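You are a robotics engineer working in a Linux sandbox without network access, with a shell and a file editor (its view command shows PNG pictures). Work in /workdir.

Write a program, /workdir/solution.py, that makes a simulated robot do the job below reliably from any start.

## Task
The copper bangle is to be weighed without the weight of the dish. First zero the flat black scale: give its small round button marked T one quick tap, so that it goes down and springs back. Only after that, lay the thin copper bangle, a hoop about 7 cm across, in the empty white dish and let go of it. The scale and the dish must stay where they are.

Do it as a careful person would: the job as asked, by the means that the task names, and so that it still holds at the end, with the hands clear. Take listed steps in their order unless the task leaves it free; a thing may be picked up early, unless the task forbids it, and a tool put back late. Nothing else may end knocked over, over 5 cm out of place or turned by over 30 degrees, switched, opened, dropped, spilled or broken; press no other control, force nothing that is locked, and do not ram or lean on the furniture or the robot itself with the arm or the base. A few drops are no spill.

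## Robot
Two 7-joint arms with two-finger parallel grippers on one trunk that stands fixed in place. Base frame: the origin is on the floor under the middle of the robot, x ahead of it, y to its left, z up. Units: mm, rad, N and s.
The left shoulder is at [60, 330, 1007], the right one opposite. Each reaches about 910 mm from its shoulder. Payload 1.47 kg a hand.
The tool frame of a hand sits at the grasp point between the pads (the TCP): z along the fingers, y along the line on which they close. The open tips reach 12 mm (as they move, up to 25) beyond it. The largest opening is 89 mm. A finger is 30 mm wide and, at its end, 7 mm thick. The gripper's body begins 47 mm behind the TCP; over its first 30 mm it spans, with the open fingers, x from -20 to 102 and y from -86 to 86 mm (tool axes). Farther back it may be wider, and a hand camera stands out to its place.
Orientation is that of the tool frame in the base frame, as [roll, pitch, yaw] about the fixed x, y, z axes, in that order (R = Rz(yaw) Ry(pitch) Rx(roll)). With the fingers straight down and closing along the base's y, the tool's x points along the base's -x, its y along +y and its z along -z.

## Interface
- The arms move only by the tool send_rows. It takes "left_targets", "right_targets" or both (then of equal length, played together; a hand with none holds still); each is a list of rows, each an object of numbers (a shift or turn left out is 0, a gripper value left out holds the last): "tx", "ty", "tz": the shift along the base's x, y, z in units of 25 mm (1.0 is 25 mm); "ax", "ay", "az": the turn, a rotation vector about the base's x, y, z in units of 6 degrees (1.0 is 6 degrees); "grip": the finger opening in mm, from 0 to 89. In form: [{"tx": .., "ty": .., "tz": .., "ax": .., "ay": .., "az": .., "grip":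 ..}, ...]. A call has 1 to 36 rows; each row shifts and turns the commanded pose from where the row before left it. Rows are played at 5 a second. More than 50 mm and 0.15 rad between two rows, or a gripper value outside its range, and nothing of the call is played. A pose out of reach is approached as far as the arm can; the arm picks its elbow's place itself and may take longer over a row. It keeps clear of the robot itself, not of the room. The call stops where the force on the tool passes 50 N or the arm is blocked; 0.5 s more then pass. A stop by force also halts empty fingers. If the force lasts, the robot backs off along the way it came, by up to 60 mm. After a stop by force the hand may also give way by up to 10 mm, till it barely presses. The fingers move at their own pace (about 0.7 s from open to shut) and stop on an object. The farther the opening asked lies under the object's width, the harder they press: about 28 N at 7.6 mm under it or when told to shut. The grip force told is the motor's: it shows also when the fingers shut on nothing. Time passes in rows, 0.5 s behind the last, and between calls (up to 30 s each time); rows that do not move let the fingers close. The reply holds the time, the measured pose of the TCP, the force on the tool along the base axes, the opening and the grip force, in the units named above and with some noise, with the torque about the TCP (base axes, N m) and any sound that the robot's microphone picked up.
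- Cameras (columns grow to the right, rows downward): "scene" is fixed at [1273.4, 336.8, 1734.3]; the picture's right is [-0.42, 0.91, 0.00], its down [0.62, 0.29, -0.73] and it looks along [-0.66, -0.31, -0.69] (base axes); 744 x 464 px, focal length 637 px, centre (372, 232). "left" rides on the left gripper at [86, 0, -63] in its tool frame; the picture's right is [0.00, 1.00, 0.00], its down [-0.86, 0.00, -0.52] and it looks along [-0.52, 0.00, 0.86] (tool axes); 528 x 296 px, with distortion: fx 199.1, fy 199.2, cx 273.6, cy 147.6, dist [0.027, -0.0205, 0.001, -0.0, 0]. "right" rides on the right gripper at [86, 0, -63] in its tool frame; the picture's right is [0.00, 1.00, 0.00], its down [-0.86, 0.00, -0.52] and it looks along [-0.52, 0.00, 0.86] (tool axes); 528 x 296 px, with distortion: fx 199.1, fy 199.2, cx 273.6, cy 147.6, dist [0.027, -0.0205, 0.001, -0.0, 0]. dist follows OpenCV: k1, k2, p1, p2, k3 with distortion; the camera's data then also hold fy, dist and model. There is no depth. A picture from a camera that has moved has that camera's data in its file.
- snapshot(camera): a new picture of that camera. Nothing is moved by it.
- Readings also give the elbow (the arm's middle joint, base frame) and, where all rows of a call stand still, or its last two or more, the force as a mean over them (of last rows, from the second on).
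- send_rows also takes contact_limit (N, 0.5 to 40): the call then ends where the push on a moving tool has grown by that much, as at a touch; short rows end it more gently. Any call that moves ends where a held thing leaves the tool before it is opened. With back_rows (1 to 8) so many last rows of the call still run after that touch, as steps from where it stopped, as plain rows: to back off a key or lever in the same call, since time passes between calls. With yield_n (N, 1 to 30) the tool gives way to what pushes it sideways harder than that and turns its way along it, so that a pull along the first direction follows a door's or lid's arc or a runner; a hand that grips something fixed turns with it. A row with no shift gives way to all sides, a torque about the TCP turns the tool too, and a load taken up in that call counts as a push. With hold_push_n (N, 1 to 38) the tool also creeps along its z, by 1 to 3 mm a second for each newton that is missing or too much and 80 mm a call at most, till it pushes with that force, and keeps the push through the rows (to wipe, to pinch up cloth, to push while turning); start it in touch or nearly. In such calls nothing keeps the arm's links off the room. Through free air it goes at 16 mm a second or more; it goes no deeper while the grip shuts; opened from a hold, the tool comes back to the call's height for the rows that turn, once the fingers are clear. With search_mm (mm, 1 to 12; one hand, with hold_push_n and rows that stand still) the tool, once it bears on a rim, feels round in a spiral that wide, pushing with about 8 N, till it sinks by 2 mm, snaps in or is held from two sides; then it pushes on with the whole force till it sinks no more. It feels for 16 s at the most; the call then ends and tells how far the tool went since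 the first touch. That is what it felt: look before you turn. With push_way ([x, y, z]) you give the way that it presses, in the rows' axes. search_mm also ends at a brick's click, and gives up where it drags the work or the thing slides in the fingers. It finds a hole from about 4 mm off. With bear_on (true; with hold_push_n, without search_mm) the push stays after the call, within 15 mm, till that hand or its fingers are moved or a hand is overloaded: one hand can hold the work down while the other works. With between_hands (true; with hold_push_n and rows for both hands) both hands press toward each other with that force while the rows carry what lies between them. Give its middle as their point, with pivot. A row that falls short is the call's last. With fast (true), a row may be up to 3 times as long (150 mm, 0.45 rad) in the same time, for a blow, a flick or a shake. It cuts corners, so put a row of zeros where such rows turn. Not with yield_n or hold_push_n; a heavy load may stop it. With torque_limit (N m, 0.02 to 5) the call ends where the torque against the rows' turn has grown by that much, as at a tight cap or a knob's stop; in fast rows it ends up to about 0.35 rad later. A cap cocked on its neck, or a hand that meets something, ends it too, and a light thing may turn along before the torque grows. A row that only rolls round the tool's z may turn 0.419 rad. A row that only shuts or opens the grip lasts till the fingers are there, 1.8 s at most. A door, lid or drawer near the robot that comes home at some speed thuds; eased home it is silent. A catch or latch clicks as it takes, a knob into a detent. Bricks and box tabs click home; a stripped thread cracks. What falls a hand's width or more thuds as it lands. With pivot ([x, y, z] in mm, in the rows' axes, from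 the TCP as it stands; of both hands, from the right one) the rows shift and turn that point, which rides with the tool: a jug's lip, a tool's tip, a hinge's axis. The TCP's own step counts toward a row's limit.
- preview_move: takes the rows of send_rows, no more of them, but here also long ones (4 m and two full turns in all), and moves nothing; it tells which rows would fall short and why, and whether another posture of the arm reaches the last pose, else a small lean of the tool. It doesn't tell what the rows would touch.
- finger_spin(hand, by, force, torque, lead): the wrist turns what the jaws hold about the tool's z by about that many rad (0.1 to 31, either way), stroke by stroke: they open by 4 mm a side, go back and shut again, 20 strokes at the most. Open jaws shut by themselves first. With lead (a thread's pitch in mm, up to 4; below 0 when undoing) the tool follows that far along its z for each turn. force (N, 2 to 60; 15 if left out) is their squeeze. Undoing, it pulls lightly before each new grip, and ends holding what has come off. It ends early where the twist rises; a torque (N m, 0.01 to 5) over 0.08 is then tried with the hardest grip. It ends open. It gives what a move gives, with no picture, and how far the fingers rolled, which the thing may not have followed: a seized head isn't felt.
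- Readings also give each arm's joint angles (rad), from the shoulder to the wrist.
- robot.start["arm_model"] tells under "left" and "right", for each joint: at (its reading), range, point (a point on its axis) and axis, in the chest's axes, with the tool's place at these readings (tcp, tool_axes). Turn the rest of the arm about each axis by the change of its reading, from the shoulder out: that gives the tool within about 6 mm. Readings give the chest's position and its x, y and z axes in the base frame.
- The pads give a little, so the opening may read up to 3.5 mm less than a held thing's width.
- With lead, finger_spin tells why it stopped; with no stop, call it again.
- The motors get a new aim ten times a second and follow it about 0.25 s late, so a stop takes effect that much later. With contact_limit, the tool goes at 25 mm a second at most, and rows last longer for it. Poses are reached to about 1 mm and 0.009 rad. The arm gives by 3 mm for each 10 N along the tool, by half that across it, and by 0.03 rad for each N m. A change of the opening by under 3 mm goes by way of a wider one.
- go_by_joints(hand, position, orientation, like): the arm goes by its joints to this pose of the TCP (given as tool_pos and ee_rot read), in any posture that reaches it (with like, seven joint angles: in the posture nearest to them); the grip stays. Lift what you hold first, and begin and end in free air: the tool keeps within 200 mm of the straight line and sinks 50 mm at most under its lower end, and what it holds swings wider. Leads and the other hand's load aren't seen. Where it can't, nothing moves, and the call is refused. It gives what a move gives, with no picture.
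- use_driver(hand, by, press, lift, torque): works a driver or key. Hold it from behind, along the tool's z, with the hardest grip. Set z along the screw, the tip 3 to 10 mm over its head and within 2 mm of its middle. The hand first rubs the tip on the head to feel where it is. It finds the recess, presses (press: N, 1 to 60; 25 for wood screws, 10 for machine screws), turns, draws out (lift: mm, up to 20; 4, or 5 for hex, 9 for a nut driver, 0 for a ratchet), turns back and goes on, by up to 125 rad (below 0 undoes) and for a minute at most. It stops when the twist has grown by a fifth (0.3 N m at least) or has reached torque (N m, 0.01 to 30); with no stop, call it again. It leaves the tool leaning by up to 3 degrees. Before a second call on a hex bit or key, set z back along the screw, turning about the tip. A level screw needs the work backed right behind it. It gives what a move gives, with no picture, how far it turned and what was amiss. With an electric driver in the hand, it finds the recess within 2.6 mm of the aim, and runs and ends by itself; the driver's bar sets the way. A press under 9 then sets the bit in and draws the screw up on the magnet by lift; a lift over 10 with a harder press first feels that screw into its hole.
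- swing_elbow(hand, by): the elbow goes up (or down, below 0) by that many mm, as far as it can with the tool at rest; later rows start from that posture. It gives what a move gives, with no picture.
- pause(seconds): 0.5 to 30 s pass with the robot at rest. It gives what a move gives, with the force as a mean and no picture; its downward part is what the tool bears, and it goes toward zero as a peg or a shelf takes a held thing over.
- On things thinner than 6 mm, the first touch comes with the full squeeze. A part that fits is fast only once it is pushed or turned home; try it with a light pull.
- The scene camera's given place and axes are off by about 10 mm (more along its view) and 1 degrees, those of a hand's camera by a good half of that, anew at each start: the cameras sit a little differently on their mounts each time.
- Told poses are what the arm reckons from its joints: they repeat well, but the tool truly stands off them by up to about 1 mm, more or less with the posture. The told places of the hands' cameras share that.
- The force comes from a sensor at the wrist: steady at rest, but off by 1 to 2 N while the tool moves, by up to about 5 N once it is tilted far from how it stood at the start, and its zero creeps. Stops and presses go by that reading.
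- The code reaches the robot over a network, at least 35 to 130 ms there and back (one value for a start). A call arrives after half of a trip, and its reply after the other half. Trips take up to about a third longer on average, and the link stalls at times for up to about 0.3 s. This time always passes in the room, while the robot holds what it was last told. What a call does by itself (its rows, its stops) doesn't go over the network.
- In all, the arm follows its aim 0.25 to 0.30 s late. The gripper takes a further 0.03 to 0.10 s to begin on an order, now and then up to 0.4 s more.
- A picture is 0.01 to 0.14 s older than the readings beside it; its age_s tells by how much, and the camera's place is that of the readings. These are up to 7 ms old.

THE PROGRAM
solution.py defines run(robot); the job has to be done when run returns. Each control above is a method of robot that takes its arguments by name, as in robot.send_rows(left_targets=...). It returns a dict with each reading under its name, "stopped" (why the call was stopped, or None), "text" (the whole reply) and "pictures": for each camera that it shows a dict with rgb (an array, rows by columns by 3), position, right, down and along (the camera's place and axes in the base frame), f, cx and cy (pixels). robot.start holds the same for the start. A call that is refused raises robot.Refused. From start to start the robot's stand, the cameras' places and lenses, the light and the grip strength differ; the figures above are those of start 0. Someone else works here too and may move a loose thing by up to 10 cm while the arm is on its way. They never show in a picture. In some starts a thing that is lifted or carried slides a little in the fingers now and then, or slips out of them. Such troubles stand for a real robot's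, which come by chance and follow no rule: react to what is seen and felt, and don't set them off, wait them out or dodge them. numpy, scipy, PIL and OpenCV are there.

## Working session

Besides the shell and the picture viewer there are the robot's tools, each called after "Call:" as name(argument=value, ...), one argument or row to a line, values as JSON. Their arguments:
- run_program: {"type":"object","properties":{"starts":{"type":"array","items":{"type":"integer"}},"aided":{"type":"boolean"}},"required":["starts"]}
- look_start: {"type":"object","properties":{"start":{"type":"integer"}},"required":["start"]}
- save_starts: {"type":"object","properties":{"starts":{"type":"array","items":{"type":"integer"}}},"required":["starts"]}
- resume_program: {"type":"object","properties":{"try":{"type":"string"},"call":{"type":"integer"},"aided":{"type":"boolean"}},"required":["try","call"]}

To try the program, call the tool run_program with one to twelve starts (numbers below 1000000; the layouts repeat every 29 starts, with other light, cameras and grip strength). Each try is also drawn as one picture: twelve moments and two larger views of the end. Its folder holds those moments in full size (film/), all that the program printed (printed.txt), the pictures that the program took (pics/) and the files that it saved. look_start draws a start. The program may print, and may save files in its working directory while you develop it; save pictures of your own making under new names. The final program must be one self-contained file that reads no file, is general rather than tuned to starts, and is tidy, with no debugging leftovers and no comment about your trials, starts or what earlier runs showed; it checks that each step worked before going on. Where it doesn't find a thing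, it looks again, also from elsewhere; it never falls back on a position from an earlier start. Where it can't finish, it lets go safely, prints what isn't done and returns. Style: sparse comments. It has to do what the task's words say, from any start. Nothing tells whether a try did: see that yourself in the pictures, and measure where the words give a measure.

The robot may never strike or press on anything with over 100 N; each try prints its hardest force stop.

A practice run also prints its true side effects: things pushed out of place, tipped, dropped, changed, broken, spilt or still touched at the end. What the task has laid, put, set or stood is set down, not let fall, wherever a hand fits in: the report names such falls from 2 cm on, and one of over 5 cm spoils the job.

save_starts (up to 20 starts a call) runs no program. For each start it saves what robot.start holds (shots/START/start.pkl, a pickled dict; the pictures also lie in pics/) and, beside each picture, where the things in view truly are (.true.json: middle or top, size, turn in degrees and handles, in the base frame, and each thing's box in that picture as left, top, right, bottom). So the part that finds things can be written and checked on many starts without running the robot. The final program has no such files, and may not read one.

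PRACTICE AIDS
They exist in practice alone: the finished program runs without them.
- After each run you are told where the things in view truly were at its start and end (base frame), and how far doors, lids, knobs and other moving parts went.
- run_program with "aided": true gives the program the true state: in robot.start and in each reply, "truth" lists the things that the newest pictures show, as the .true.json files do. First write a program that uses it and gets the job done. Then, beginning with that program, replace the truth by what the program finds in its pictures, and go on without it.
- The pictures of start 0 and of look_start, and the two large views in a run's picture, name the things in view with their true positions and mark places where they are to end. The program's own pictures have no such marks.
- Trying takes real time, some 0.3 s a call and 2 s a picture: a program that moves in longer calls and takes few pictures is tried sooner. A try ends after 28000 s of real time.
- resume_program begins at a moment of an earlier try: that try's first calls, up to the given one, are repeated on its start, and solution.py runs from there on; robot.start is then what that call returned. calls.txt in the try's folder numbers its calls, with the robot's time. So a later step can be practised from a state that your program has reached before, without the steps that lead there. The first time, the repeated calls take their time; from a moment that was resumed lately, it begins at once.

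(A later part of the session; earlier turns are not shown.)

```bash
cd /workdir && cat build.sh && cat src/a_base.py src/b_find.py
```

```text
#!/bin/bash
cd /workdir
if [ "$1" = final ]; then cat src/[a-d]_*.py > solution.py; else cat src/[a-d]_*.py src/z_dev.py $@ > solution.py; fi
python3 -m py_compile solution.py && wc -l solution.py
"""Tare the bench scale with one tap, then lay the copper bangle in its dish.

Lengths are in mm and angles in degrees unless a name says otherwise.
"""
from itertools import product

import cv2
import numpy as np
from scipy import ndimage
from scipy.optimize import least_squares
from scipy.spatial.transform import Rotation

UP = np.array([0.0, 0.0, 1.0])
FINGERS_DOWN = np.diag([-1.0, 1.0, -1.0])

# The things' own measures.
SCALE_HALF, SCALE_HEIGHT = (110.0, 85.0), 18.0
DISPLAY_AT, DISPLAY_HALF = -86.0, (12.0, 30.0)
ONE_DIGIT = 33.0
BUTTON_AT = np.array([-86.0, -55.0, 3.0])
RIM_AT = np.array([28.0, 0.0, 22.0])
DISH_RADIUS, DISH_FLAT, DISH_DEPTH = 52.0, 37.0, 15.0
HOOP_RADIUS, WIRE_RADIUS = 34.9, 3.0

# The robot's measures.
SHOULDER = np.array([60.0, 330.0, 1007.0])
ARM_LENGTH, WRIST_OFFSET, HAND_LENGTH = 649.0, 76.0, 247.0
CAMERA_AT = np.array([86.0, 0.0, -63.0])
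MOUNT_SLACK = np.array([5.0, 5.0, 5.0, 0.5, 0.5, 0.5])
TIP, FINGER_HALF_WIDTH, FINGER_THICKNESS = 24.5, 15.0, 7.0

PINCH_OPENING, RELEASE_OPENING = 20.0, 14.0
PINCH_INSET = 1.5
# Looks round a thing: the wrist's turn, the camera's slant and the fingers' lean.
SURVEY = ((270, 20, -5), (200, 15, -15), (130, 25, 10), (60, 15, -15))


def heading(angle):
    a = np.radians(angle)
    return np.stack([np.cos(a), np.sin(a), np.zeros_like(a)], axis=-1)


def bearing(vector):
    return np.degrees(np.arctan2(vector[1], vector[0]))


def yawed(angle):
    return Rotation.from_euler("z", angle, degrees=True).as_matrix()


def tilted(tilt):
    """Rotation by a level rotation vector, given by its x and y parts."""
    return Rotation.from_rotvec([tilt[0], tilt[1], 0.0], degrees=True).as_matrix()


def leaning(toward, angle):
    """The tilt that swings hanging fingers toward a bearing."""
    return angle * heading(toward - 90.0)[:2]


def grid(centre, half, step, z):
    """Level square of points; rows run along x and columns along y."""
    ticks = np.arange(-half, half + step / 2, step)
    x, y = np.meshgrid(centre[0] + ticks, centre[1] + ticks, indexing="ij")
    return np.dstack([x, y, np.full_like(x, z)])


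def blur(image, sigma):
    return cv2.GaussianBlur(image, (0, 0), sigma)


class View:
    """A picture with its camera; `mount` is that camera's shared correction."""

    def __init__(self, picture, mount=None):
        rgb = np.asarray(picture["rgb"], np.float32)
        self.grey = np.log(rgb.mean(axis=2) + 12)
        soft = np.log(blur(rgb, 0.6) + 14)
        self.red = soft[..., 0] - 0.75 * soft[..., 1] - 0.25 * soft[..., 2]
        self.open = np.ones(self.grey.shape, np.float32)
        self.told_position = np.asarray(picture["position"], float)
        axes = np.column_stack([picture[k] for k in ("right", "down", "along")])
        self.told_axes = Rotation.from_matrix(axes).as_matrix()
        self.focal = np.array([picture["f"], picture.get("fy") or picture["f"]])
        self.middle = np.array([picture["cx"], picture["cy"]]) - 0.5
        dist = picture.get("dist")
        self.dist = np.zeros(5) if dist is None else np.asarray(dist, float)
        self.mount = np.zeros(6) if mount is None else mount

    def pose(self):
        turn = Rotation.from_rotvec(self.mount[3:], degrees=True).as_matrix()
        return self.told_position + self.told_axes @ self.mount[:3], self.told_axes @ turn

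    def project(self, points):
        position, axes = self.pose()
        local = (points - position) @ axes
        x, y = np.moveaxis(local[..., :2] / np.maximum(local[..., 2:], 1.0), -1, 0)
        k1, k2, p1, p2, k3 = self.dist
        r = np.minimum(x * x + y * y, 3.0)
        gain = 1 + r * (k1 + r * (k2 + r * k3))
        flat = np.stack([x * gain + 2 * p1 * x * y + p2 * (r + 2 * x * x),
                         y * gain + 2 * p2 * x * y + p1 * (r + 2 * y * y)], axis=-1)
        return np.clip(self.middle + self.focal * flat, -9e3, 9e3)

    def local_rays(self, pixels):
        flat = ((pixels - self.middle) / self.focal).reshape(-1, 1, 2)
        flat = cv2.undistortPoints(flat, np.eye(3), self.dist).reshape(-1, 2)
        rays = np.column_stack([flat, np.ones(len(flat))])
        return rays / np.linalg.norm(rays, axis=1, keepdims=True)

    def read(self, image, pixels):
        return cv2.remap(image, pixels.astype(np.float32), None, cv2.INTER_LINEAR,
                         borderMode=cv2.BORDER_REPLICATE)

    def shows(self, pixels):
        return cv2.remap(self.open, pixels.astype(np.float32), None, cv2.INTER_NEAREST) > 0

    def rectify(self, image, points):
        pixels = self.project(points)
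        return self.read(image, pixels), self.shows(pixels)

    def pixel_size(self, points):
        position, axes = self.pose()
        return np.maximum((points - position) @ axes[:, 2], 10.0) / self.focal[0]

    def hide_fingers(self, tcp, tool, opening):
        tip = TIP - 12.5 * (opening / 89.0) ** 2
        gap = opening / 2
        for side in (-1, 1):
            corners = [(x, side * y, z) for x in (-17, 17) for y, z in
                       ((gap - 1, tip + 1), (gap + 9, tip + 1), (gap + 17, tip - 26),
                        (gap - 1, -45), (gap + 40, -45))]
            outline = self.project(tcp + np.array(corners) @ tool.T)
            cv2.fillConvexPoly(self.open, cv2.convexHull(outline.astype(np.int32)), 0)


def detail(view, points, fine, coarse):
    """Band-passed top view and where it is valid; the bands are in grid cells."""
    image, valid = view.rectify(view.grey, points)
    return blur(image, fine) - blur(image, coarse), valid


def track_corners(views, centre):
    """Pixels of the same corners in all views, as corners x views x 2 (nan if lost)."""
    half, reach = 9, 22
    points = grid(centre, 170, 1.0, centre[2])
    tops = [detail(v, points, 0.9, 5) for v in views]
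    tracks = []
    for first in (0, len(views) - 1):
        image, valid = tops[first]
        mask = ndimage.binary_erosion(valid, iterations=half)
        mask &= np.pad(np.ones(np.subtract(mask.shape, 2 * (half + reach)), bool), half + reach)
        corners = cv2.goodFeaturesToTrack(image, 160, 0.01, 8, mask=mask.astype(np.uint8), blockSize=7)
        for col, row in [] if corners is None else corners.reshape(-1, 2).astype(int):
            patch = image[row - half:row + half + 1, col - half:col + half + 1]
            track = np.full((len(views), 2), np.nan)
            for k, (other, shown) in enumerate(tops):
                span = half + reach
                area = other[row - span:row + span + 1, col - span:col + span + 1]
                match = cv2.matchTemplate(area, patch, cv2.TM_CCOEFF_NORMED)
                i, j = np.unravel_index(match.argmax(), match.shape)
                inside = 0 < i < 2 * reach and 0 < j < 2 * reach
                if inside and match[i, j] > 0.7 and shown[row + i - reach, col + j - reach]:
                    shift = [i - reach + vertex(*match[i - 1:i + 2, j]),
                             j - reach + vertex(*match[i, j - 1:j + 2]), 0]
                    track[k] = views[k].project(points[row, col] + shift)
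            if np.isfinite(track[:, 0]).sum() >= 3:
                tracks.append(track)
    return np.array(tracks).reshape(-1, len(views), 2)


def vertex(before, peak, after):
    """Offset of a parabola's top from its middle sample."""
    return np.clip(0.5 * (after - before) / np.maximum(2 * peak - before - after, 1e-6), -0.5, 0.5)


def calibrate(views, centre):
    """Correct a hand camera's mount so that its rays to the same corners meet."""
    tracks = track_corners(views, centre)
    if len(tracks) < 15:
        return
    mount = views[0].mount
    before = mount.copy()
    seen = np.isfinite(tracks[..., 0])
    local = np.stack([v.local_rays(np.nan_to_num(tracks[:, k])) for k, v in enumerate(views)], axis=1)

    def misses(correction):
        mount[:] = correction
        positions, axes = map(np.array, zip(*[v.pose() for v in views]))
        rays = np.einsum("kij,nkj->nki", axes, local)
        across = (np.eye(3) - rays[..., :, None] * rays[..., None, :]) * seen[..., None, None]
        meet = np.linalg.solve(across.sum(1) + 1e-9 * np.eye(3),
                               np.einsum("nkij,kj->ni", across, positions)[..., None])[..., 0]
        offsets = meet[:, None] - positions
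        sideways = np.einsum("nkij,nkj->nki", across, offsets)
        return 200 * sideways / np.linalg.norm(offsets, axis=2, keepdims=True)

    def residuals(correction, keep):
        return np.r_[misses(correction)[keep].ravel(), correction / MOUNT_SLACK]

    keep = np.ones(len(tracks), bool)
    correction = before
    for tolerance in (2.5, 1.2, 0.8):
        correction = least_squares(residuals, correction, args=(keep,), loss="soft_l1",
                                   f_scale=tolerance / 2).x
        keep = np.linalg.norm(misses(correction), axis=2).max(axis=1) < 1.5 * tolerance
    good = keep.sum() >= 15 and np.abs(correction[:3]).max() < 25
    mount[:] = correction if good else before


def fit_outline(views, outline, guess, cue, reaches, slack):
    """Fit a 3D outline to the views; returns its parameters and the share of it that was found.

    `outline` maps parameters to points, outward directions and tangents. `cue` scores
    profiles read across the outline. `slack` tells how far each parameter may stray.
    """
    guess = np.array(guess, float)
    params = guess.copy()
    step = 0.5
    for reach in reaches:
        points, outward, tangents = outline(params)
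        offsets = np.arange(-reach - 6, reach + 6 + step / 2, step)
        marks, shown = [], 0
        for view in views:
            pixels = view.project(points)
            along = view.project(points + tangents) - pixels
            along /= np.maximum(np.linalg.norm(along, axis=1, keepdims=True), 1e-9)
            across = along[:, ::-1] * [1, -1]
            side = np.sum((view.project(points + outward) - pixels) * across, axis=1)
            across *= np.where(side < 0, -1, 1)[:, None] / view.pixel_size(points)[:, None]
            lines = pixels[:, None] + offsets[:, None] * across[:, None]
            score = cue(view, lines, step)[:, 12:-12] * view.shows(lines)[:, 12:-12]
            score = ndimage.uniform_filter1d(score, 3, axis=0, mode="nearest")
            near = 1 - 0.4 * (offsets[12:-12] / reach) ** 2
            best = np.clip((np.minimum(score, 3 + 0.1 * score) * near).argmax(axis=1), 1, score.shape[1] - 2)
            rows = np.arange(len(best))
            top = score[rows, best]
            shift = offsets[12 + best] + step * vertex(score[rows, best - 1], top, score[rows, best + 1])
            visible = view.shows(pixels[None])[0]
            found = visible & (top > 1)
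            shown += visible.sum()
            normal = across / np.sum(across ** 2, axis=1, keepdims=True)
            marks.append((view, found, (pixels + shift[:, None] * across)[found], normal[found]))

        def misses(p):
            moved = outline(p)[0]
            return np.concatenate([np.sum((v.project(moved[f]) - at) * n, axis=1) for v, f, at, n in marks])

        def residuals(p):
            miss, tolerance = misses(p), max(0.6, reach / 5)
            softened = np.sign(miss) * tolerance * np.sqrt(np.log1p((miss / tolerance) ** 2))
            return np.r_[softened, (p - guess) / slack]

        params = least_squares(residuals, params, max_nfev=15).x
    least = 0.5 * len(points)
    return params, np.sum(np.abs(misses(params)) < 1.3) / max(shown, least)


def search_outline(views, shapes, votes, centre, half, heights, step):
    """Slide outlines through a box of space; yields the best (score, place, shape's index).

    `votes` tells for a top view and each outward direction how well a point there fits.
    """
    margin = int(max(np.abs(shape[0][:, :2]).max() for shape in shapes) / step) + 1
    layers = [grid(centre, half + margin * step, step, z) for z in heights]
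    normals = heading(np.arange(0.0, 360.0, 15.0))
    volume = np.array([sum(votes(v, points, step, normals) for v in views) for points in layers])
    size = len(layers[0]) - 2 * margin
    best = np.full((size, size), -1.0)
    choice = np.zeros((2, size, size), int)
    for index, (points, outward, _) in enumerate(shapes):
        score = np.zeros((len(heights), size, size), np.float32)
        for (x, y, z), k in zip(points, (outward @ normals.T).argmax(axis=1)):
            row, col = margin + round(x / step), margin + round(y / step)
            for layer, level in zip(score, np.abs(np.subtract.outer(heights + z, heights)).argmin(axis=1)):
                layer += volume[level, k, row:row + size, col:col + size]
        top = score.max(axis=0) / (len(points) * len(views))
        better = top > best
        best[better], choice[0, better], choice[1, better] = top[better], score.argmax(axis=0)[better], index
    rows, cols = np.nonzero(best == ndimage.maximum_filter(best, margin))
    for k in np.argsort(-best[rows, cols])[:3]:
        row, col = rows[k], cols[k]
        yield best[row, col], layers[choice[0, row, col]][row + margin, col + margin], choice[1, row, col]


def edge_votes(view, points, step, normals):
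    image, valid = view.rectify(blur(view.grey, 0.7), points)
    image = blur(image, 0.8)
    dx, dy = np.gradient(image, step)
    strength = np.hypot(dx, dy)
    along = np.array([dx * x + dy * y for x, y, _ in normals.tolist()]) / (strength + 1e-6)
    return -along ** 3 * np.tanh(strength * step / 0.15) * valid


def wire_votes(view, points, step, normals):
    image, valid = view.rectify(view.red, points)
    image = blur(image, 2.5 / step)
    xx, xy, yy = (cv2.Sobel(image, cv2.CV_32F, k, 2 - k) / (2 * step) ** 2 for k in range(3))
    bends = [xx * (x * x) + xy * (2 * x * y) + yy * (y * y) for x, y, _ in normals.tolist()]
    return np.tanh(np.array(bends) / -0.0015) * valid


def light_inside(view, lines, step):
    grey = view.read(view.grey, lines)
    return -ndimage.gaussian_filter1d(grey, 0.8 / step, axis=1, order=1) / step / 0.07


def copper_line(view, lines, step):
    red = ndimage.gaussian_filter1d(view.read(view.red, lines), 0.6 / step, axis=1)
    gap = int(4 / step)
    return (red - np.maximum(np.roll(red, gap, axis=1), np.roll(red, -gap, axis=1))) / 0.05


def circle(centre, tilt, radius, count=96):
    angles = np.arange(count) * 360.0 / count
    turn = tilted(tilt)
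    outward = heading(angles) @ turn.T
    return centre + radius * outward, outward, heading(angles + 90) @ turn.T


def rectangle(middle, half, corner, light_side):
    """Points, directions away from the light side and tangents of four straight edges."""
    parts = []
    for k in range(4):
        normal, tangent = heading(90.0 * k), heading(90.0 * k + 90)
        length = half[1 - k % 2] - corner
        along = np.linspace(-length, length, int(np.sqrt(length) * 3))[:, None]
        points = middle + half[k % 2] * normal + along * tangent
        parts.append(np.broadcast_arrays(points, light_side * normal, tangent))
    return np.concatenate(parts, axis=1)


SCALE_EDGES = np.concatenate([rectangle(np.zeros(3), SCALE_HALF, 20, -1),
                              rectangle(np.array([DISPLAY_AT, 0, 0]), DISPLAY_HALF, 2, 1)], axis=1)


def on_scale(scale, local):
    """A scale is the middle of its top and its yaw: four numbers."""
    return scale[:3] + np.asarray(local, float) @ yawed(scale[3]).T


def search_scale(views, centre, half, heights, yaws, step):
    shapes = [SCALE_EDGES[:, ::2] @ yawed(yaw).T for yaw in yaws]
    return [(score, np.r_[place, yaws[k]]) for score, place, k in
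            search_outline(views, shapes, edge_votes, centre, half, heights, step)]


def fit_scale(views, guess, reaches=(12, 8, 5, 3), slack=(40, 40, 40, 15), mount=None):
    """Given the mount of the views' camera, this corrects that too."""
    def outline(p):
        if mount is not None:
            mount[:] = p[4:]
        return on_scale(p, SCALE_EDGES[0]), *SCALE_EDGES[1:] @ yawed(p[3]).T

    if mount is not None:
        guess, slack = np.r_[guess, mount], np.r_[slack, MOUNT_SLACK]
    scale, support = fit_outline(views, outline, guess, light_inside, reaches, np.array(slack, float))
    return scale[:4], support


def search_hoop(views, centre, half, heights, leans=()):
    """A hoop is its centre and its tilt: five numbers."""
    tilts = [(0, 0)] + [leaning(toward, angle) for angle in leans for toward in range(0, 360, 30)]
    shapes = [circle(np.zeros(3), tilt, HOOP_RADIUS, 48) for tilt in tilts]
    return [(score, np.r_[place, tilts[k]]) for score, place, k in
            search_outline(views, shapes, wire_votes, centre, half, heights, 2.0)]


def fit_hoop(views, guess, reaches=(6, 4, 2.5, 2), slack=(20, 20, 20, 20, 20)):
    return fit_outline(views, lambda p: circle(p[:3], p[3:], HOOP_RADIUS), guess,
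                       copper_line, reaches, np.array(slack, float))


def locate_dish(views, near, half):
    """The centre of the dish's rim, whose height is that of `near`, and the share of it found."""
    rim = circle(np.zeros(3), (0, 0), DISH_RADIUS, 48)
    _, guess, _ = next(search_outline(views, [rim], edge_votes, near, half, near[2:], 2.5))
    return fit_outline(views, lambda p: circle(p, (0, 0), DISH_RADIUS), guess,
                       light_inside, (6, 4, 2), np.array([30.0, 30.0, 1.0]))


def text_length(view, scale):
    """Length of the text on the display, or None where it can't be made out."""
    step = 0.5
    x, y = np.meshgrid(np.arange(-7, 7, step), np.arange(-27, 27, step), indexing="ij")
    image, valid = view.rectify(view.grey, on_scale(scale, np.dstack([x + DISPLAY_AT, y, 0 * x])))
    ink = cv2.morphologyEx(blur(image, 1.0), cv2.MORPH_BLACKHAT, np.ones((1, 25), np.uint8)).mean(axis=0)
    if not valid.all() or ink.max() < 0.06:
        return None
    return np.ptp(np.nonzero(ink > 0.4 * ink.max())[0]) * step


def find_button(views, scale):
    """The top of the button, by its pale T, or None."""
    near = on_scale(scale, BUTTON_AT)
    points = grid(near, 25, 0.5, near[2])
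    tops = [detail(v, points, 5, 12) for v in views]
    mark = sum(np.minimum(image, 0.25) * valid for image, valid in tops) / len(views)
    mark[np.linalg.norm(points - near, axis=2) > 10] = 0
    if mark.max() < 0.04:
        return None
    return points[mark > 0.7 * mark.max()].mean(axis=0)
```

```bash
cd /workdir && cat src/b_room.py src/c_hand.py
```

```text
def surface_points(views, centre):
    """Points round a place at which the views agree on some detail, and how well they do."""
    layers = [grid(centre, 85, 1.0, z) for z in centre[2] + np.arange(-24, 46, 2.0)]
    agreements = []
    for points in layers:
        images, valid = map(np.float32, zip(*[detail(v, points, 0.8, 3) for v in views]))
        images *= valid
        count = valid.sum(axis=0)
        energy = np.sum(images ** 2, axis=0)
        shared = (images.sum(axis=0) ** 2 - energy) / np.maximum(count - 1, 1)
        agreements.append(blur(shared * (count >= 3), 2.5) / (blur(energy, 2.5) + 0.002))
    best, level = np.max(agreements, axis=0), np.argmax(agreements, axis=0)
    rows, cols = np.nonzero(best > 0.35)
    return np.array(layers)[level[rows, cols], rows, cols], np.minimum((best[rows, cols] - 0.35) / 0.25, 1)


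def pinch_places(hoop, surface):
    """Places along the wire as (cost, point, outward bearing); crowded, low or sloping ones cost more."""
    wire, _, tangents = circle(hoop[:3], hoop[3:], HOOP_RADIUS, 72)
    points, weights = surface
    apart = np.linalg.norm(points[:, None] - wire[::2], axis=2).min(axis=1) > 8
    points, weights = points[apart], weights[apart]
    places = []
    for point, tangent in zip(wire, tangents):
        outward = bearing(tangent) - 90
        point = point - PINCH_INSET * heading(outward)
        x, y, z = ((points - point) @ yawed(outward)).T
        depth = PINCH_OPENING / 2 + FINGER_THICKNESS + 0.2 * np.clip(z, 0, 35)
        gap = np.hypot(np.maximum(np.abs(x) - depth, 0), np.maximum(np.abs(y) - FINGER_HALF_WIDTH, 0))
        crowd = np.sum(weights * np.exp(-gap / 2.5) * np.clip((z - 4) / 6, 0, 1))
        low = max(wire[:, 2].max() - point[2] - 8, 0)
        places.append((crowd + 4 * low + 60 * max(abs(tangent[2]) - 0.05, 0), point, outward))
    return places


def held_outline(hold):
    """A pinched hoop in the tool's frame; a hold is its droop and its twist."""
    pinch = np.array([0, -PINCH_INSET, TIP - 2])
    return circle(pinch + tilted(hold) @ [0, HOOP_RADIUS, 0], hold, HOOP_RADIUS)


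def fit_hold(view, tcp, tool, last):
    """How the hoop sits in the fingers now, or None if it isn't seen there."""
    def outline(p):
        points, outward, tangents = np.array(held_outline(p[:2])) @ tool.T
        return tcp + tool @ p[2:] + points, outward, tangents

    def fit(tilt):
        return fit_outline([view], outline, np.r_[tilt, 0, 0, 0], copper_line, (8, 5, 3, 2),
                           np.array([30, 30, 3, 1.5, 1.5]))

    hold, support = fit(last)
    if support < 0.6:
        hold, support = max(map(fit, product(range(-30, 91, 15), (-25, 0, 25))), key=lambda f: f[1])
    return hold[:2] if support > 0.4 else None


def underside(hold, tool):
    """The lowest points of the held hoop and of the opening fingers, from the TCP."""
    depth = RELEASE_OPENING / 2 + FINGER_THICKNESS
    fingers = [(x, side * y, z) for x in (-FINGER_HALF_WIDTH, FINGER_HALF_WIDTH) for side in (-1, 1)
               for y, z in ((depth, TIP), (depth + 7, 0))]
    return np.vstack([held_outline(hold)[0][::4] @ tool.T - WIRE_RADIUS * UP, fingers @ tool.T])


def tool_axes(pose):
    """A pose is the TCP, the fingers' yaw and their tilt: six numbers."""
    return tilted(pose[4:]) @ yawed(pose[3]) @ FINGERS_DOWN


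def raised(pose, by):
    return np.r_[pose[:3] + by * UP, pose[3:]]


class Unfinished(Exception):
    pass


class Hand:
    def __init__(self, robot, name):
        self.robot, self.name = robot, name
        self.side = 1 if name == "left" else -1
        self.shoulder = SHOULDER * [1, self.side, 1]
        self.mount = np.zeros(6)
        self.reply = robot.start
        self.aim = self.measured()
        self.free_height = self.aim[2]
        self.picked_at = None

    def frame(self):
        return (np.array(self.reply[f"{self.name}_tool_pos"], float),
                Rotation.from_euler("xyz", self.reply[f"{self.name}_ee_rot"]).as_matrix())

    def opening(self):
        return self.reply[f"{self.name}_gripper_width"]

    def holds_wire(self):
        return 3 < self.opening() < RELEASE_OPENING - 1

    def measured(self):
        tcp, tool = self.frame()
        tilt = leaning(bearing(tool[:, 2]), np.degrees(np.arccos(np.clip(-tool[2, 2], -1, 1))))
        return self.pose(tcp, bearing(-tilted(tilt).T @ tool[:, 0]), tilt)

    def away(self, point):
        return bearing(point[:3] - self.shoulder)

    def wrist_turn(self, point, yaw):
        """0 to 360; the wrist can't pass through either end."""
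        return self.side * (yaw - self.away(point)) % 360

    def pose(self, point, yaw, tilt=(0, 0)):
        return np.r_[point, self.away(point) + self.side * self.wrist_turn(point, yaw), tilt]

    def spare_reach(self, point, tilt=(0, 0)):
        wrist = point[:3] + tilted(tilt) @ (HAND_LENGTH * UP - WRIST_OFFSET * heading(self.away(point)))
        return ARM_LENGTH - np.linalg.norm(wrist - self.shoulder)

    def within_reach(self, pose):
        pose = pose.copy()
        for _ in range(4):
            pose[:3] -= max(15 - self.spare_reach(pose, pose[4:]), 0) * heading(self.away(pose))
        return pose

    def send(self, rows, **limits):
        self.reply = self.robot.send_rows(**{f"{self.name}_targets": rows}, **limits)

    def move(self, pose, step=40.0, grip=None, **limits):
        """Go straight to a pose; false if the hand was stopped or fell short."""
        change = pose - self.aim
        turn = abs(change[3]) + np.linalg.norm(change[4:])
        count = int(np.ceil(max(np.linalg.norm(change[:3]) / step, turn / min(8, step / 3), 1)))
        axes = [tool_axes(self.aim + change * k / count) for k in range(count + 1)]
        rows = []
        for before, after in zip(axes, axes[1:]):
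            spin = Rotation.from_matrix(after @ before.T).as_rotvec(degrees=True)
            values = np.r_[change[:3] / count / 25, spin / 6].tolist()
            rows.append(dict(zip(("tx", "ty", "tz", "ax", "ay", "az"), values)))
        if grip is not None:
            rows[0]["grip"] = grip
        for first in range(0, count, 36):
            self.send(rows[first:first + 36], **limits)
            if self.reply["stopped"]:
                break
        tcp, tool = self.frame()
        askew = Rotation.from_matrix(tool @ axes[-1].T).magnitude()
        arrived = not self.reply["stopped"] and np.linalg.norm(tcp - pose[:3]) < 3.5 and askew < 0.04
        self.aim = pose.copy() if arrived else self.measured()
        return arrived

        self.send([{"grip": opening}])

    def travel(self, pose):
        """Go to a pose high over the bench, with the elbow up and the wrist mid-range."""
        safe = min(self.free_height, pose[2])
        if self.aim[2] < safe - 10:
            self.move(self.within_reach(raised(self.aim, safe - self.aim[2])))
        like = [-self.side * np.radians(self.away(pose)), 0.2, 0.0, 1.9, 0.0, 1.2,
                np.radians(self.wrist_turn(pose, pose[3]) - 180)]
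        try:
            self.reply = self.robot.go_by_joints(
                hand=self.name, position=pose[:3].tolist(), like=[float(q) for q in like],
                orientation=Rotation.from_matrix(tool_axes(pose)).as_euler("xyz").tolist())
            self.aim = self.measured()
        except self.robot.Refused:
            self.move(pose)

    def park(self):
        point = np.array([400.0, 400.0 * self.side, self.free_height])
        if np.linalg.norm(self.aim[:3] - point) > 10:
            self.travel(self.pose(point, self.away(point) + 45 * self.side))

    def picture(self):
        view = View(self.robot.snapshot(camera=self.name)["pictures"][self.name], self.mount)
        view.hide_fingers(*self.frame(), self.opening())
        return view

    def viewpoint(self, target, distance, turn, slant, lean):
        yaw = self.away(target) + self.side * turn
        pose = np.r_[target, yaw, leaning(yaw, lean)]
        pose[:3] += tilted(leaning(yaw, slant)) @ (distance * UP) - tool_axes(pose) @ CAMERA_AT
        return self.within_reach(pose)

    def first_look(self, target, distance):
        self.travel(self.viewpoint(target, distance, *SURVEY[0]))
        return self.picture()

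    def look(self, target, distance, angles):
        self.move(self.viewpoint(target, distance, *angles), grip=0.0)
        return self.picture()

    def survey(self, target, distance):
        return [self.look(target, distance, angles) for angles in SURVEY]

    def tap(self, top):
        """Press and back off within one call; returns the tip's lowest height if it clicked."""
        if not self.move(np.r_[top + (TIP + 16) * UP, self.aim[3:]], step=10, contact_limit=6):
            return None
        self.send([{"tz": -4 / 25}] * 7 + [{"tz": 30 / 25}], contact_limit=3, back_rows=1)
        self.aim = self.measured()
        return self.aim[2] - 30 - TIP if "click" in self.reply["text"] else None

    def pinch(self, point):
        """Lower the open fingers round the wire till they bear on what it lies on, and shut them."""
        level = np.r_[point + TIP * UP, self.aim[3:]]
        if not self.move(raised(level, 8), step=3, contact_limit=4):
            return False
        if not self.move(raised(level, -9), step=1, contact_limit=4):
            # Fingers that don't bear on the ground ride up over the round wire.
            self.move(raised(self.aim, -1))
        self.set_grip(0.0)
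        self.picked_at = self.aim.copy()
        return self.holds_wire()

    def release(self):
        """Open a little, then draw the fingers out along their length."""
        tool = tool_axes(self.aim)
        self.move(self.aim + np.r_[tool[:2, 1], 1, 0, 0, 0], grip=RELEASE_OPENING)
        self.move(self.aim - np.r_[60 * tool[:, 2], 0, 0, 0], step=10)
        self.picked_at = None

    def put_back(self):
        if self.picked_at is not None and self.holds_wire():
            self.move(raised(self.picked_at, max(self.aim[2] - self.picked_at[2], 50)), step=22)
            self.move(raised(self.picked_at, 2), step=2, contact_limit=3)
            self.release()

    def laying_pose(self, hold, rim):
        """The pose in reach that brings hoop and fingers lowest in the dish, just clear of it."""
        away = self.away(rim)
        options = []
        for lean in range(-30, 41):
            pose = self.pose(rim, away - 90, leaning(away, lean))
            tool = tool_axes(pose)
            centre = tool @ held_outline(hold)[0].mean(axis=0)
            points = underside(hold, tool) - centre
            for offset in np.arange(-12, 13, 1.0)[:, None] * heading(away):
                radii = np.linalg.norm((points + offset)[:, :2], axis=1)
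                ground = np.interp(radii, [DISH_FLAT, DISH_RADIUS - 2], [0, DISH_DEPTH])
                height = np.max(ground - points[:, 2]) + 2
                tcp = rim + offset + (height - DISH_DEPTH) * UP - centre
                options.append((height + 0.4 * tcp[2], np.r_[tcp, pose[3:]]))
        for _, pose in sorted(options, key=lambda option: option[0]):
            if self.spare_reach(raised(pose, 30), pose[4:]) > 5:
                return pose
        raise Unfinished("the dish is out of reach")
```

```bash
cd /workdir && cat src/d_job.py
```

```text
class Job:
    def __init__(self, robot):
        self.robot = robot
        self.hands = [Hand(robot, "left"), Hand(robot, "right")]
        self.scale = self.rim = self.level = None
        self.zeroed = False
        self.missed = []
        self.trail = []

    def use(self, hand):
        for other in self.hands:
            if other is not hand:
                other.park()
        return hand

    def overviews(self):
        """Pictures of the bench from ever new places."""
        for x, y, turn in ((450, 200, 30), (500, 480, 60), (550, 0, 100)):
            for hand in self.hands:
                hand.park()
            yield View(self.robot.snapshot(camera="scene")["pictures"]["scene"])
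            for hand in self.hands:
                point = np.array([x, hand.side * y, hand.free_height], float)
                self.use(hand).travel(hand.pose(point, hand.away(point) + hand.side * turn))
                yield hand.picture()

    def find_scale(self):
        """Find and measure the scale; returns the hand for its button and the button's top."""
        yaws = np.arange(-180, 180, 10.0)
        for overview in self.overviews():
            for score, guess in search_scale([overview], (600, 0), 560, np.arange(600, 950, 25.0), yaws, 7.0):
                hand = max(self.hands, key=lambda h: h.spare_reach(on_scale(guess, BUTTON_AT)))
                if score < 0.55 or hand.spare_reach(on_scale(guess, BUTTON_AT)) < -50:
                    continue
                first = self.use(hand).first_look(guess[:3], max(260, hand.free_height + 50 - guess[2]))
                heights = guess[2] + np.arange(-96, 97, 12.0)
                _, scale = search_scale([first], guess, 160, heights, yaws, 5.0)[0]
                scale, support = fit_scale([first], scale)
                if support < 0.55:
                    continue
                views = hand.survey(on_scale(scale, BUTTON_AT / 3), 220)
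                scale, support = fit_scale(views, scale, (20, 14, 10, 6, 4, 3), mount=hand.mount)
                button = find_button(views, scale)
                if support > 0.6 and button is not None:
                    self.scale = scale
                    return hand, button
                hand.mount[:] = 0
        raise Unfinished("the scale wasn't found")

    def shows_zero(self, hand):
        """Whether the display shows a single digit; None if it can't be read."""
        for angles in reversed(SURVEY):
            view = hand.look(on_scale(self.scale, BUTTON_AT / 2), 200, angles)
            scale, support = fit_scale([view], self.scale)
            length = text_length(view, scale) if support > 0.5 else None
            if length is not None:
                return length < ONE_DIGIT
        return None

    def zero_scale(self):
        for _ in range(3):
            hand, button = self.find_scale()
            if not hand.move(hand.pose(button + 80 * UP, hand.away(button) + 45 * hand.side), grip=0.0):
                continue
            scale, support = fit_scale([hand.picture()], self.scale, slack=(40, 40, 0.5, 15))
            if support < 0.45 or np.linalg.norm(on_scale(scale, BUTTON_AT) - button) > 7:
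                continue
            clicked_at = hand.tap(button)
            hand.move(raised(hand.aim, 40))
            zero = self.shows_zero(hand)
            if zero or (zero is None and clicked_at):
                self.zeroed = True
                # The pressed button is flush with the top, and the touch tells its height best.
                self.scale[2] = clicked_at or self.scale[2]
                self.rim = on_scale(self.scale, RIM_AT)
                self.level = self.scale[2] - SCALE_HEIGHT + 2 * WIRE_RADIUS
                return
        raise Unfinished("the display didn't go to zero")

    def hoop_guesses(self):
        """Where the bangle was of late, then whatever looks like it from afar."""
        for point in self.trail[:-3:-1]:
            yield np.r_[point[:2], self.level]
        heights = self.level + np.arange(-4, 29, 8.0)
        for overview in self.overviews():
            for score, hoop in search_hoop([overview], (600, 0), 560, heights, leans=[22]):
                if score > 0.68:
                    yield np.r_[hoop[:2], self.level]

    def find_hoop(self):
        """Find and measure the bangle; returns the hand for it, the hoop and the views of it."""
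        heights, leans = self.level + np.arange(-9, 46, 3.0), [12, 24, 38]
        for target in self.hoop_guesses():
            hand = max(self.hands, key=lambda h: min(h.spare_reach(target), h.spare_reach(self.rim) + 190))
            if hand.spare_reach(target) < -50:
                continue
            first = self.use(hand).first_look(target, 260)
            score, hoop = search_hoop([first], target, 120, heights[::2], leans)[0]
            if 0.55 < score < 0.75:
                first = hand.look(np.r_[hoop[:2], self.level], 260, SURVEY[1])
                score, hoop = search_hoop([first], hoop, 60, heights[::2], leans)[0]
            if score < 0.7:
                continue
            target = np.r_[hoop[:2], self.level]
            views = [first] + hand.survey(target, 175)
            calibrate(views, target)
            score, hoop = search_hoop(views, target, 50, heights, leans)[0]
            hoop, support = fit_hoop(views, hoop)
            if score > 0.6 and support > 0.55:
                self.trail = [hoop[:3]]
                return hand, hoop, views
        raise Unfinished("the bangle wasn't found")

    def in_dish(self, hoop):
        return (np.linalg.norm(hoop[:2] - self.rim[:2]) < DISH_RADIUS - HOOP_RADIUS
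                and self.rim[2] - DISH_DEPTH - 4 < hoop[2] < self.rim[2] - 3)

    def pick(self, hand, hoop, views):
        def cost(place):
            crowd, point, outward = place
            awkward = (hand.spare_reach(point + 70 * UP) < 5
                       or not 12 < hand.wrist_turn(point, outward + 90) < 348)
            return crowd + 1e6 * awkward + sum(150 * (np.linalg.norm(point - p) < 16) for p in self.missed)

        _, point, outward = min(pinch_places(hoop, surface_points(views, hoop[:3])), key=cost)
        over = hand.pose(np.r_[point[:2], hoop[2] + 75], outward + 90)
        if not hand.move(over, grip=PINCH_OPENING):
            self.missed.append(point)
            return False
        now, support = fit_hoop([hand.picture()], hoop, slack=(20, 20, 0.2, 0.2, 0.2))
        if support < 0.4 or np.linalg.norm(now[:2] - hoop[:2]) > 4:
            return False
        if hand.pinch(point):
            return True
        self.missed.append(point)
        hand.set_grip(PINCH_OPENING)
        hand.move(np.r_[hand.aim[:2], over[2], hand.aim[3:]], step=10)
        return False

    def see_dish(self, view):
        rim, support = locate_dish([view], self.rim, 110)
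        if support > 0.5:
            self.rim[:2] = rim[:2]
        return support > 0.5

    def carry(self, hand):
        """Bring the held hoop over the dish, low and in stages; returns where to lay it, or None."""
        def clear_height(end):
            way = np.linspace(hand.aim, end, 13)
            return self.rim[2] + 12 - min(underside(hold, tool_axes(pose))[:, 2].min() for pose in way)

        hold = np.zeros(2)
        hand.move(raised(hand.aim, max(clear_height(hand.aim) - hand.aim[2], 30)), step=12)
        for _ in range(12):
            self.trail.append(hand.aim[:3] + HOOP_RADIUS * tool_axes(hand.aim)[:, 1])
            if not hand.holds_wire():
                return None
            view = hand.picture()
            hold = fit_hold(view, *hand.frame(), hold)
            if hold is None:
                self.missed.append(hand.picked_at[:3] - TIP * UP)
                hand.put_back()
                return None
            seen = np.linalg.norm(hand.aim[:2] - self.rim[:2]) < 160 and self.see_dish(view)
            goal = hand.laying_pose(hold, self.rim)
            gap = np.linalg.norm((goal - hand.aim)[[0, 1, 3]])
            if gap < 4 and seen:
                return goal
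            if gap < 4:
                # Back off to see more of the dish.
                goal[:3] -= 70 * heading(hand.away(goal))
            stage = hand.aim + (goal - hand.aim) / (gap // 130 + 1)
            stage[2] = clear_height(stage)
            if stage[2] < hand.aim[2] + 5 or hand.move(raised(hand.aim, stage[2] - hand.aim[2]), step=12):
                hand.move(stage, step=22)
        raise Unfinished("the dish wasn't found")

    def lay(self, hand, goal):
        if not (hand.move(raised(goal, 8), step=3, contact_limit=3)
                and hand.move(goal, step=1, contact_limit=1.2)):
            hand.move(raised(hand.aim, 1.5))
        hand.release()

    def sees_it_laid(self, hand):
        view = hand.picture()
        self.see_dish(view)
        level = self.rim[2:] - DISH_DEPTH + WIRE_RADIUS
        _, hoop = search_hoop([view], self.rim, 30, level)[0]
        hoop, support = fit_hoop([view], hoop, slack=(20, 20, 0.3, 1, 1))
        return support > 0.5 and self.in_dish(hoop)

    def weigh_bangle(self):
        for _ in range(8):
            hand, hoop, views = self.find_hoop()
            if self.in_dish(hoop):
                return
            if not self.pick(hand, hoop, views):
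                continue
            goal = self.carry(hand)
            if goal is None:
                continue
            self.lay(hand, goal)
            if self.sees_it_laid(hand):
                return
        raise Unfinished("the bangle couldn't be brought there")

    def clear_away(self):
        """Set down what is still held where it was taken from, and draw both hands back."""
        for hand in self.hands:
            hand.put_back()
        for hand in self.hands:
            hand.park()


def run(robot):
    job = Job(robot)
    try:
        job.zero_scale()
        job.weigh_bangle()
        print("The scale is zeroed and the bangle lies in the dish.")
    except (Unfinished, robot.Refused) as reason:
        undone = "laying the bangle in the dish" if job.zeroed else "zeroing the scale and laying the bangle"
        print(f"Not done: {undone} ({reason}).")
    try:
        job.clear_away()
    except robot.Refused as reason:
        print(f"Not done: drawing the hands back ({reason}).")
```

```bash
cd /workdir && cat mkfault.py && python3 mkfault.py 25:drop1.5 30:drop3.8 32:drop4.55 37:drop4.5 28:drop2.5 && ./build.sh src/y_fault.py && ls runs | tail -5
```

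```text
"""python mkfault.py 23:drop1 24:drop2 ... -> src/y_fault.py (dev only)"""
import sys, pickle
table = {}
for a in sys.argv[1:]:
    n, f = a.split(':')
    s = pickle.load(open(f'shots/{n}/start.pkl', 'rb'))
    table[tuple(s['left_tool_pos']) + tuple(s['right_tool_pos'])] = f
open('src/y_fault.py', 'w').write('''

# ---- fault injection (dev only) ----
_TABLE = %r
_F = dict(name='', moves=0, done=False)
_carry0, _move0, _run1 = Job.carry, Hand.move, run
def _carry(self, hand):
    _F['moves'] = 0; _F['on'] = True
    try: return _carry0(self, hand)
    finally: _F['on'] = False
def _move(self, pose, **k):
    f = _F['name']
    if _F.get('on') and f.startswith('drop') and not _F['done']:
        at = float(f[4:])
        if _F['moves'] <= at < _F['moves'] + 1:
            _F['done'] = True
            _move0(self, self.aim + (pose - self.aim) * max(at - _F['moves'], 0.01), **k)
            _log('FAULT drop at', self.aim)
            self.set_grip(30.0); self.set_grip(0.0)
        _F['moves'] += 1
    return _move0(self, pose, **k)
Job.carry, Hand.move = _carry, _move
def run(robot):
    key = np.r_[robot.start['left_tool_pos'], robot.start['right_tool_pos']]
    _F['name'] = min(_TABLE.items(), key=lambda kv: np.abs(np.array(kv[0]) - key).sum())[1]
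    print('FAULT', _F['name'])
    f = _F['name']
    if f == 'nodish': Job.see_dish = lambda s, v: False
    if f == 'blind':
        _ov = Job.overviews
        Job.overviews = lambda s: (v for v in _ov(s) if v.grey.shape[1] < 600)
    if f == 'shifthoop':
        _fh = Job.find_hoop
        def fh(s):
            hand, hoop, views = _fh(s)
            if not _F['done']: _F['done'] = True; hoop = hoop + [40, -85, 0, 0, 0]; s.trail = [hoop[:3]]
            return hand, hoop, views
        Job.find_hoop = fh
    if f == 'shiftscale':
        _fs = Job.find_scale
        def fs(s):
            hand, button = _fs(s)
            if not _F['done']: _F['done'] = True; button = button + [30, -20, 0]; s.scale[:2] += [30, -20]
            return hand, button
        Job.find_scale = fs
    if f == 'shiftdish':
        _z = Job.zero_scale
        def z(s): _z(s); s.rim[:2] += [-60, -75]
        Job.zero_scale = z
    _run1(robot)
''' % table)
972 solution.py
015_start27
015_start28
015_start30
015_start32
015_start37
```

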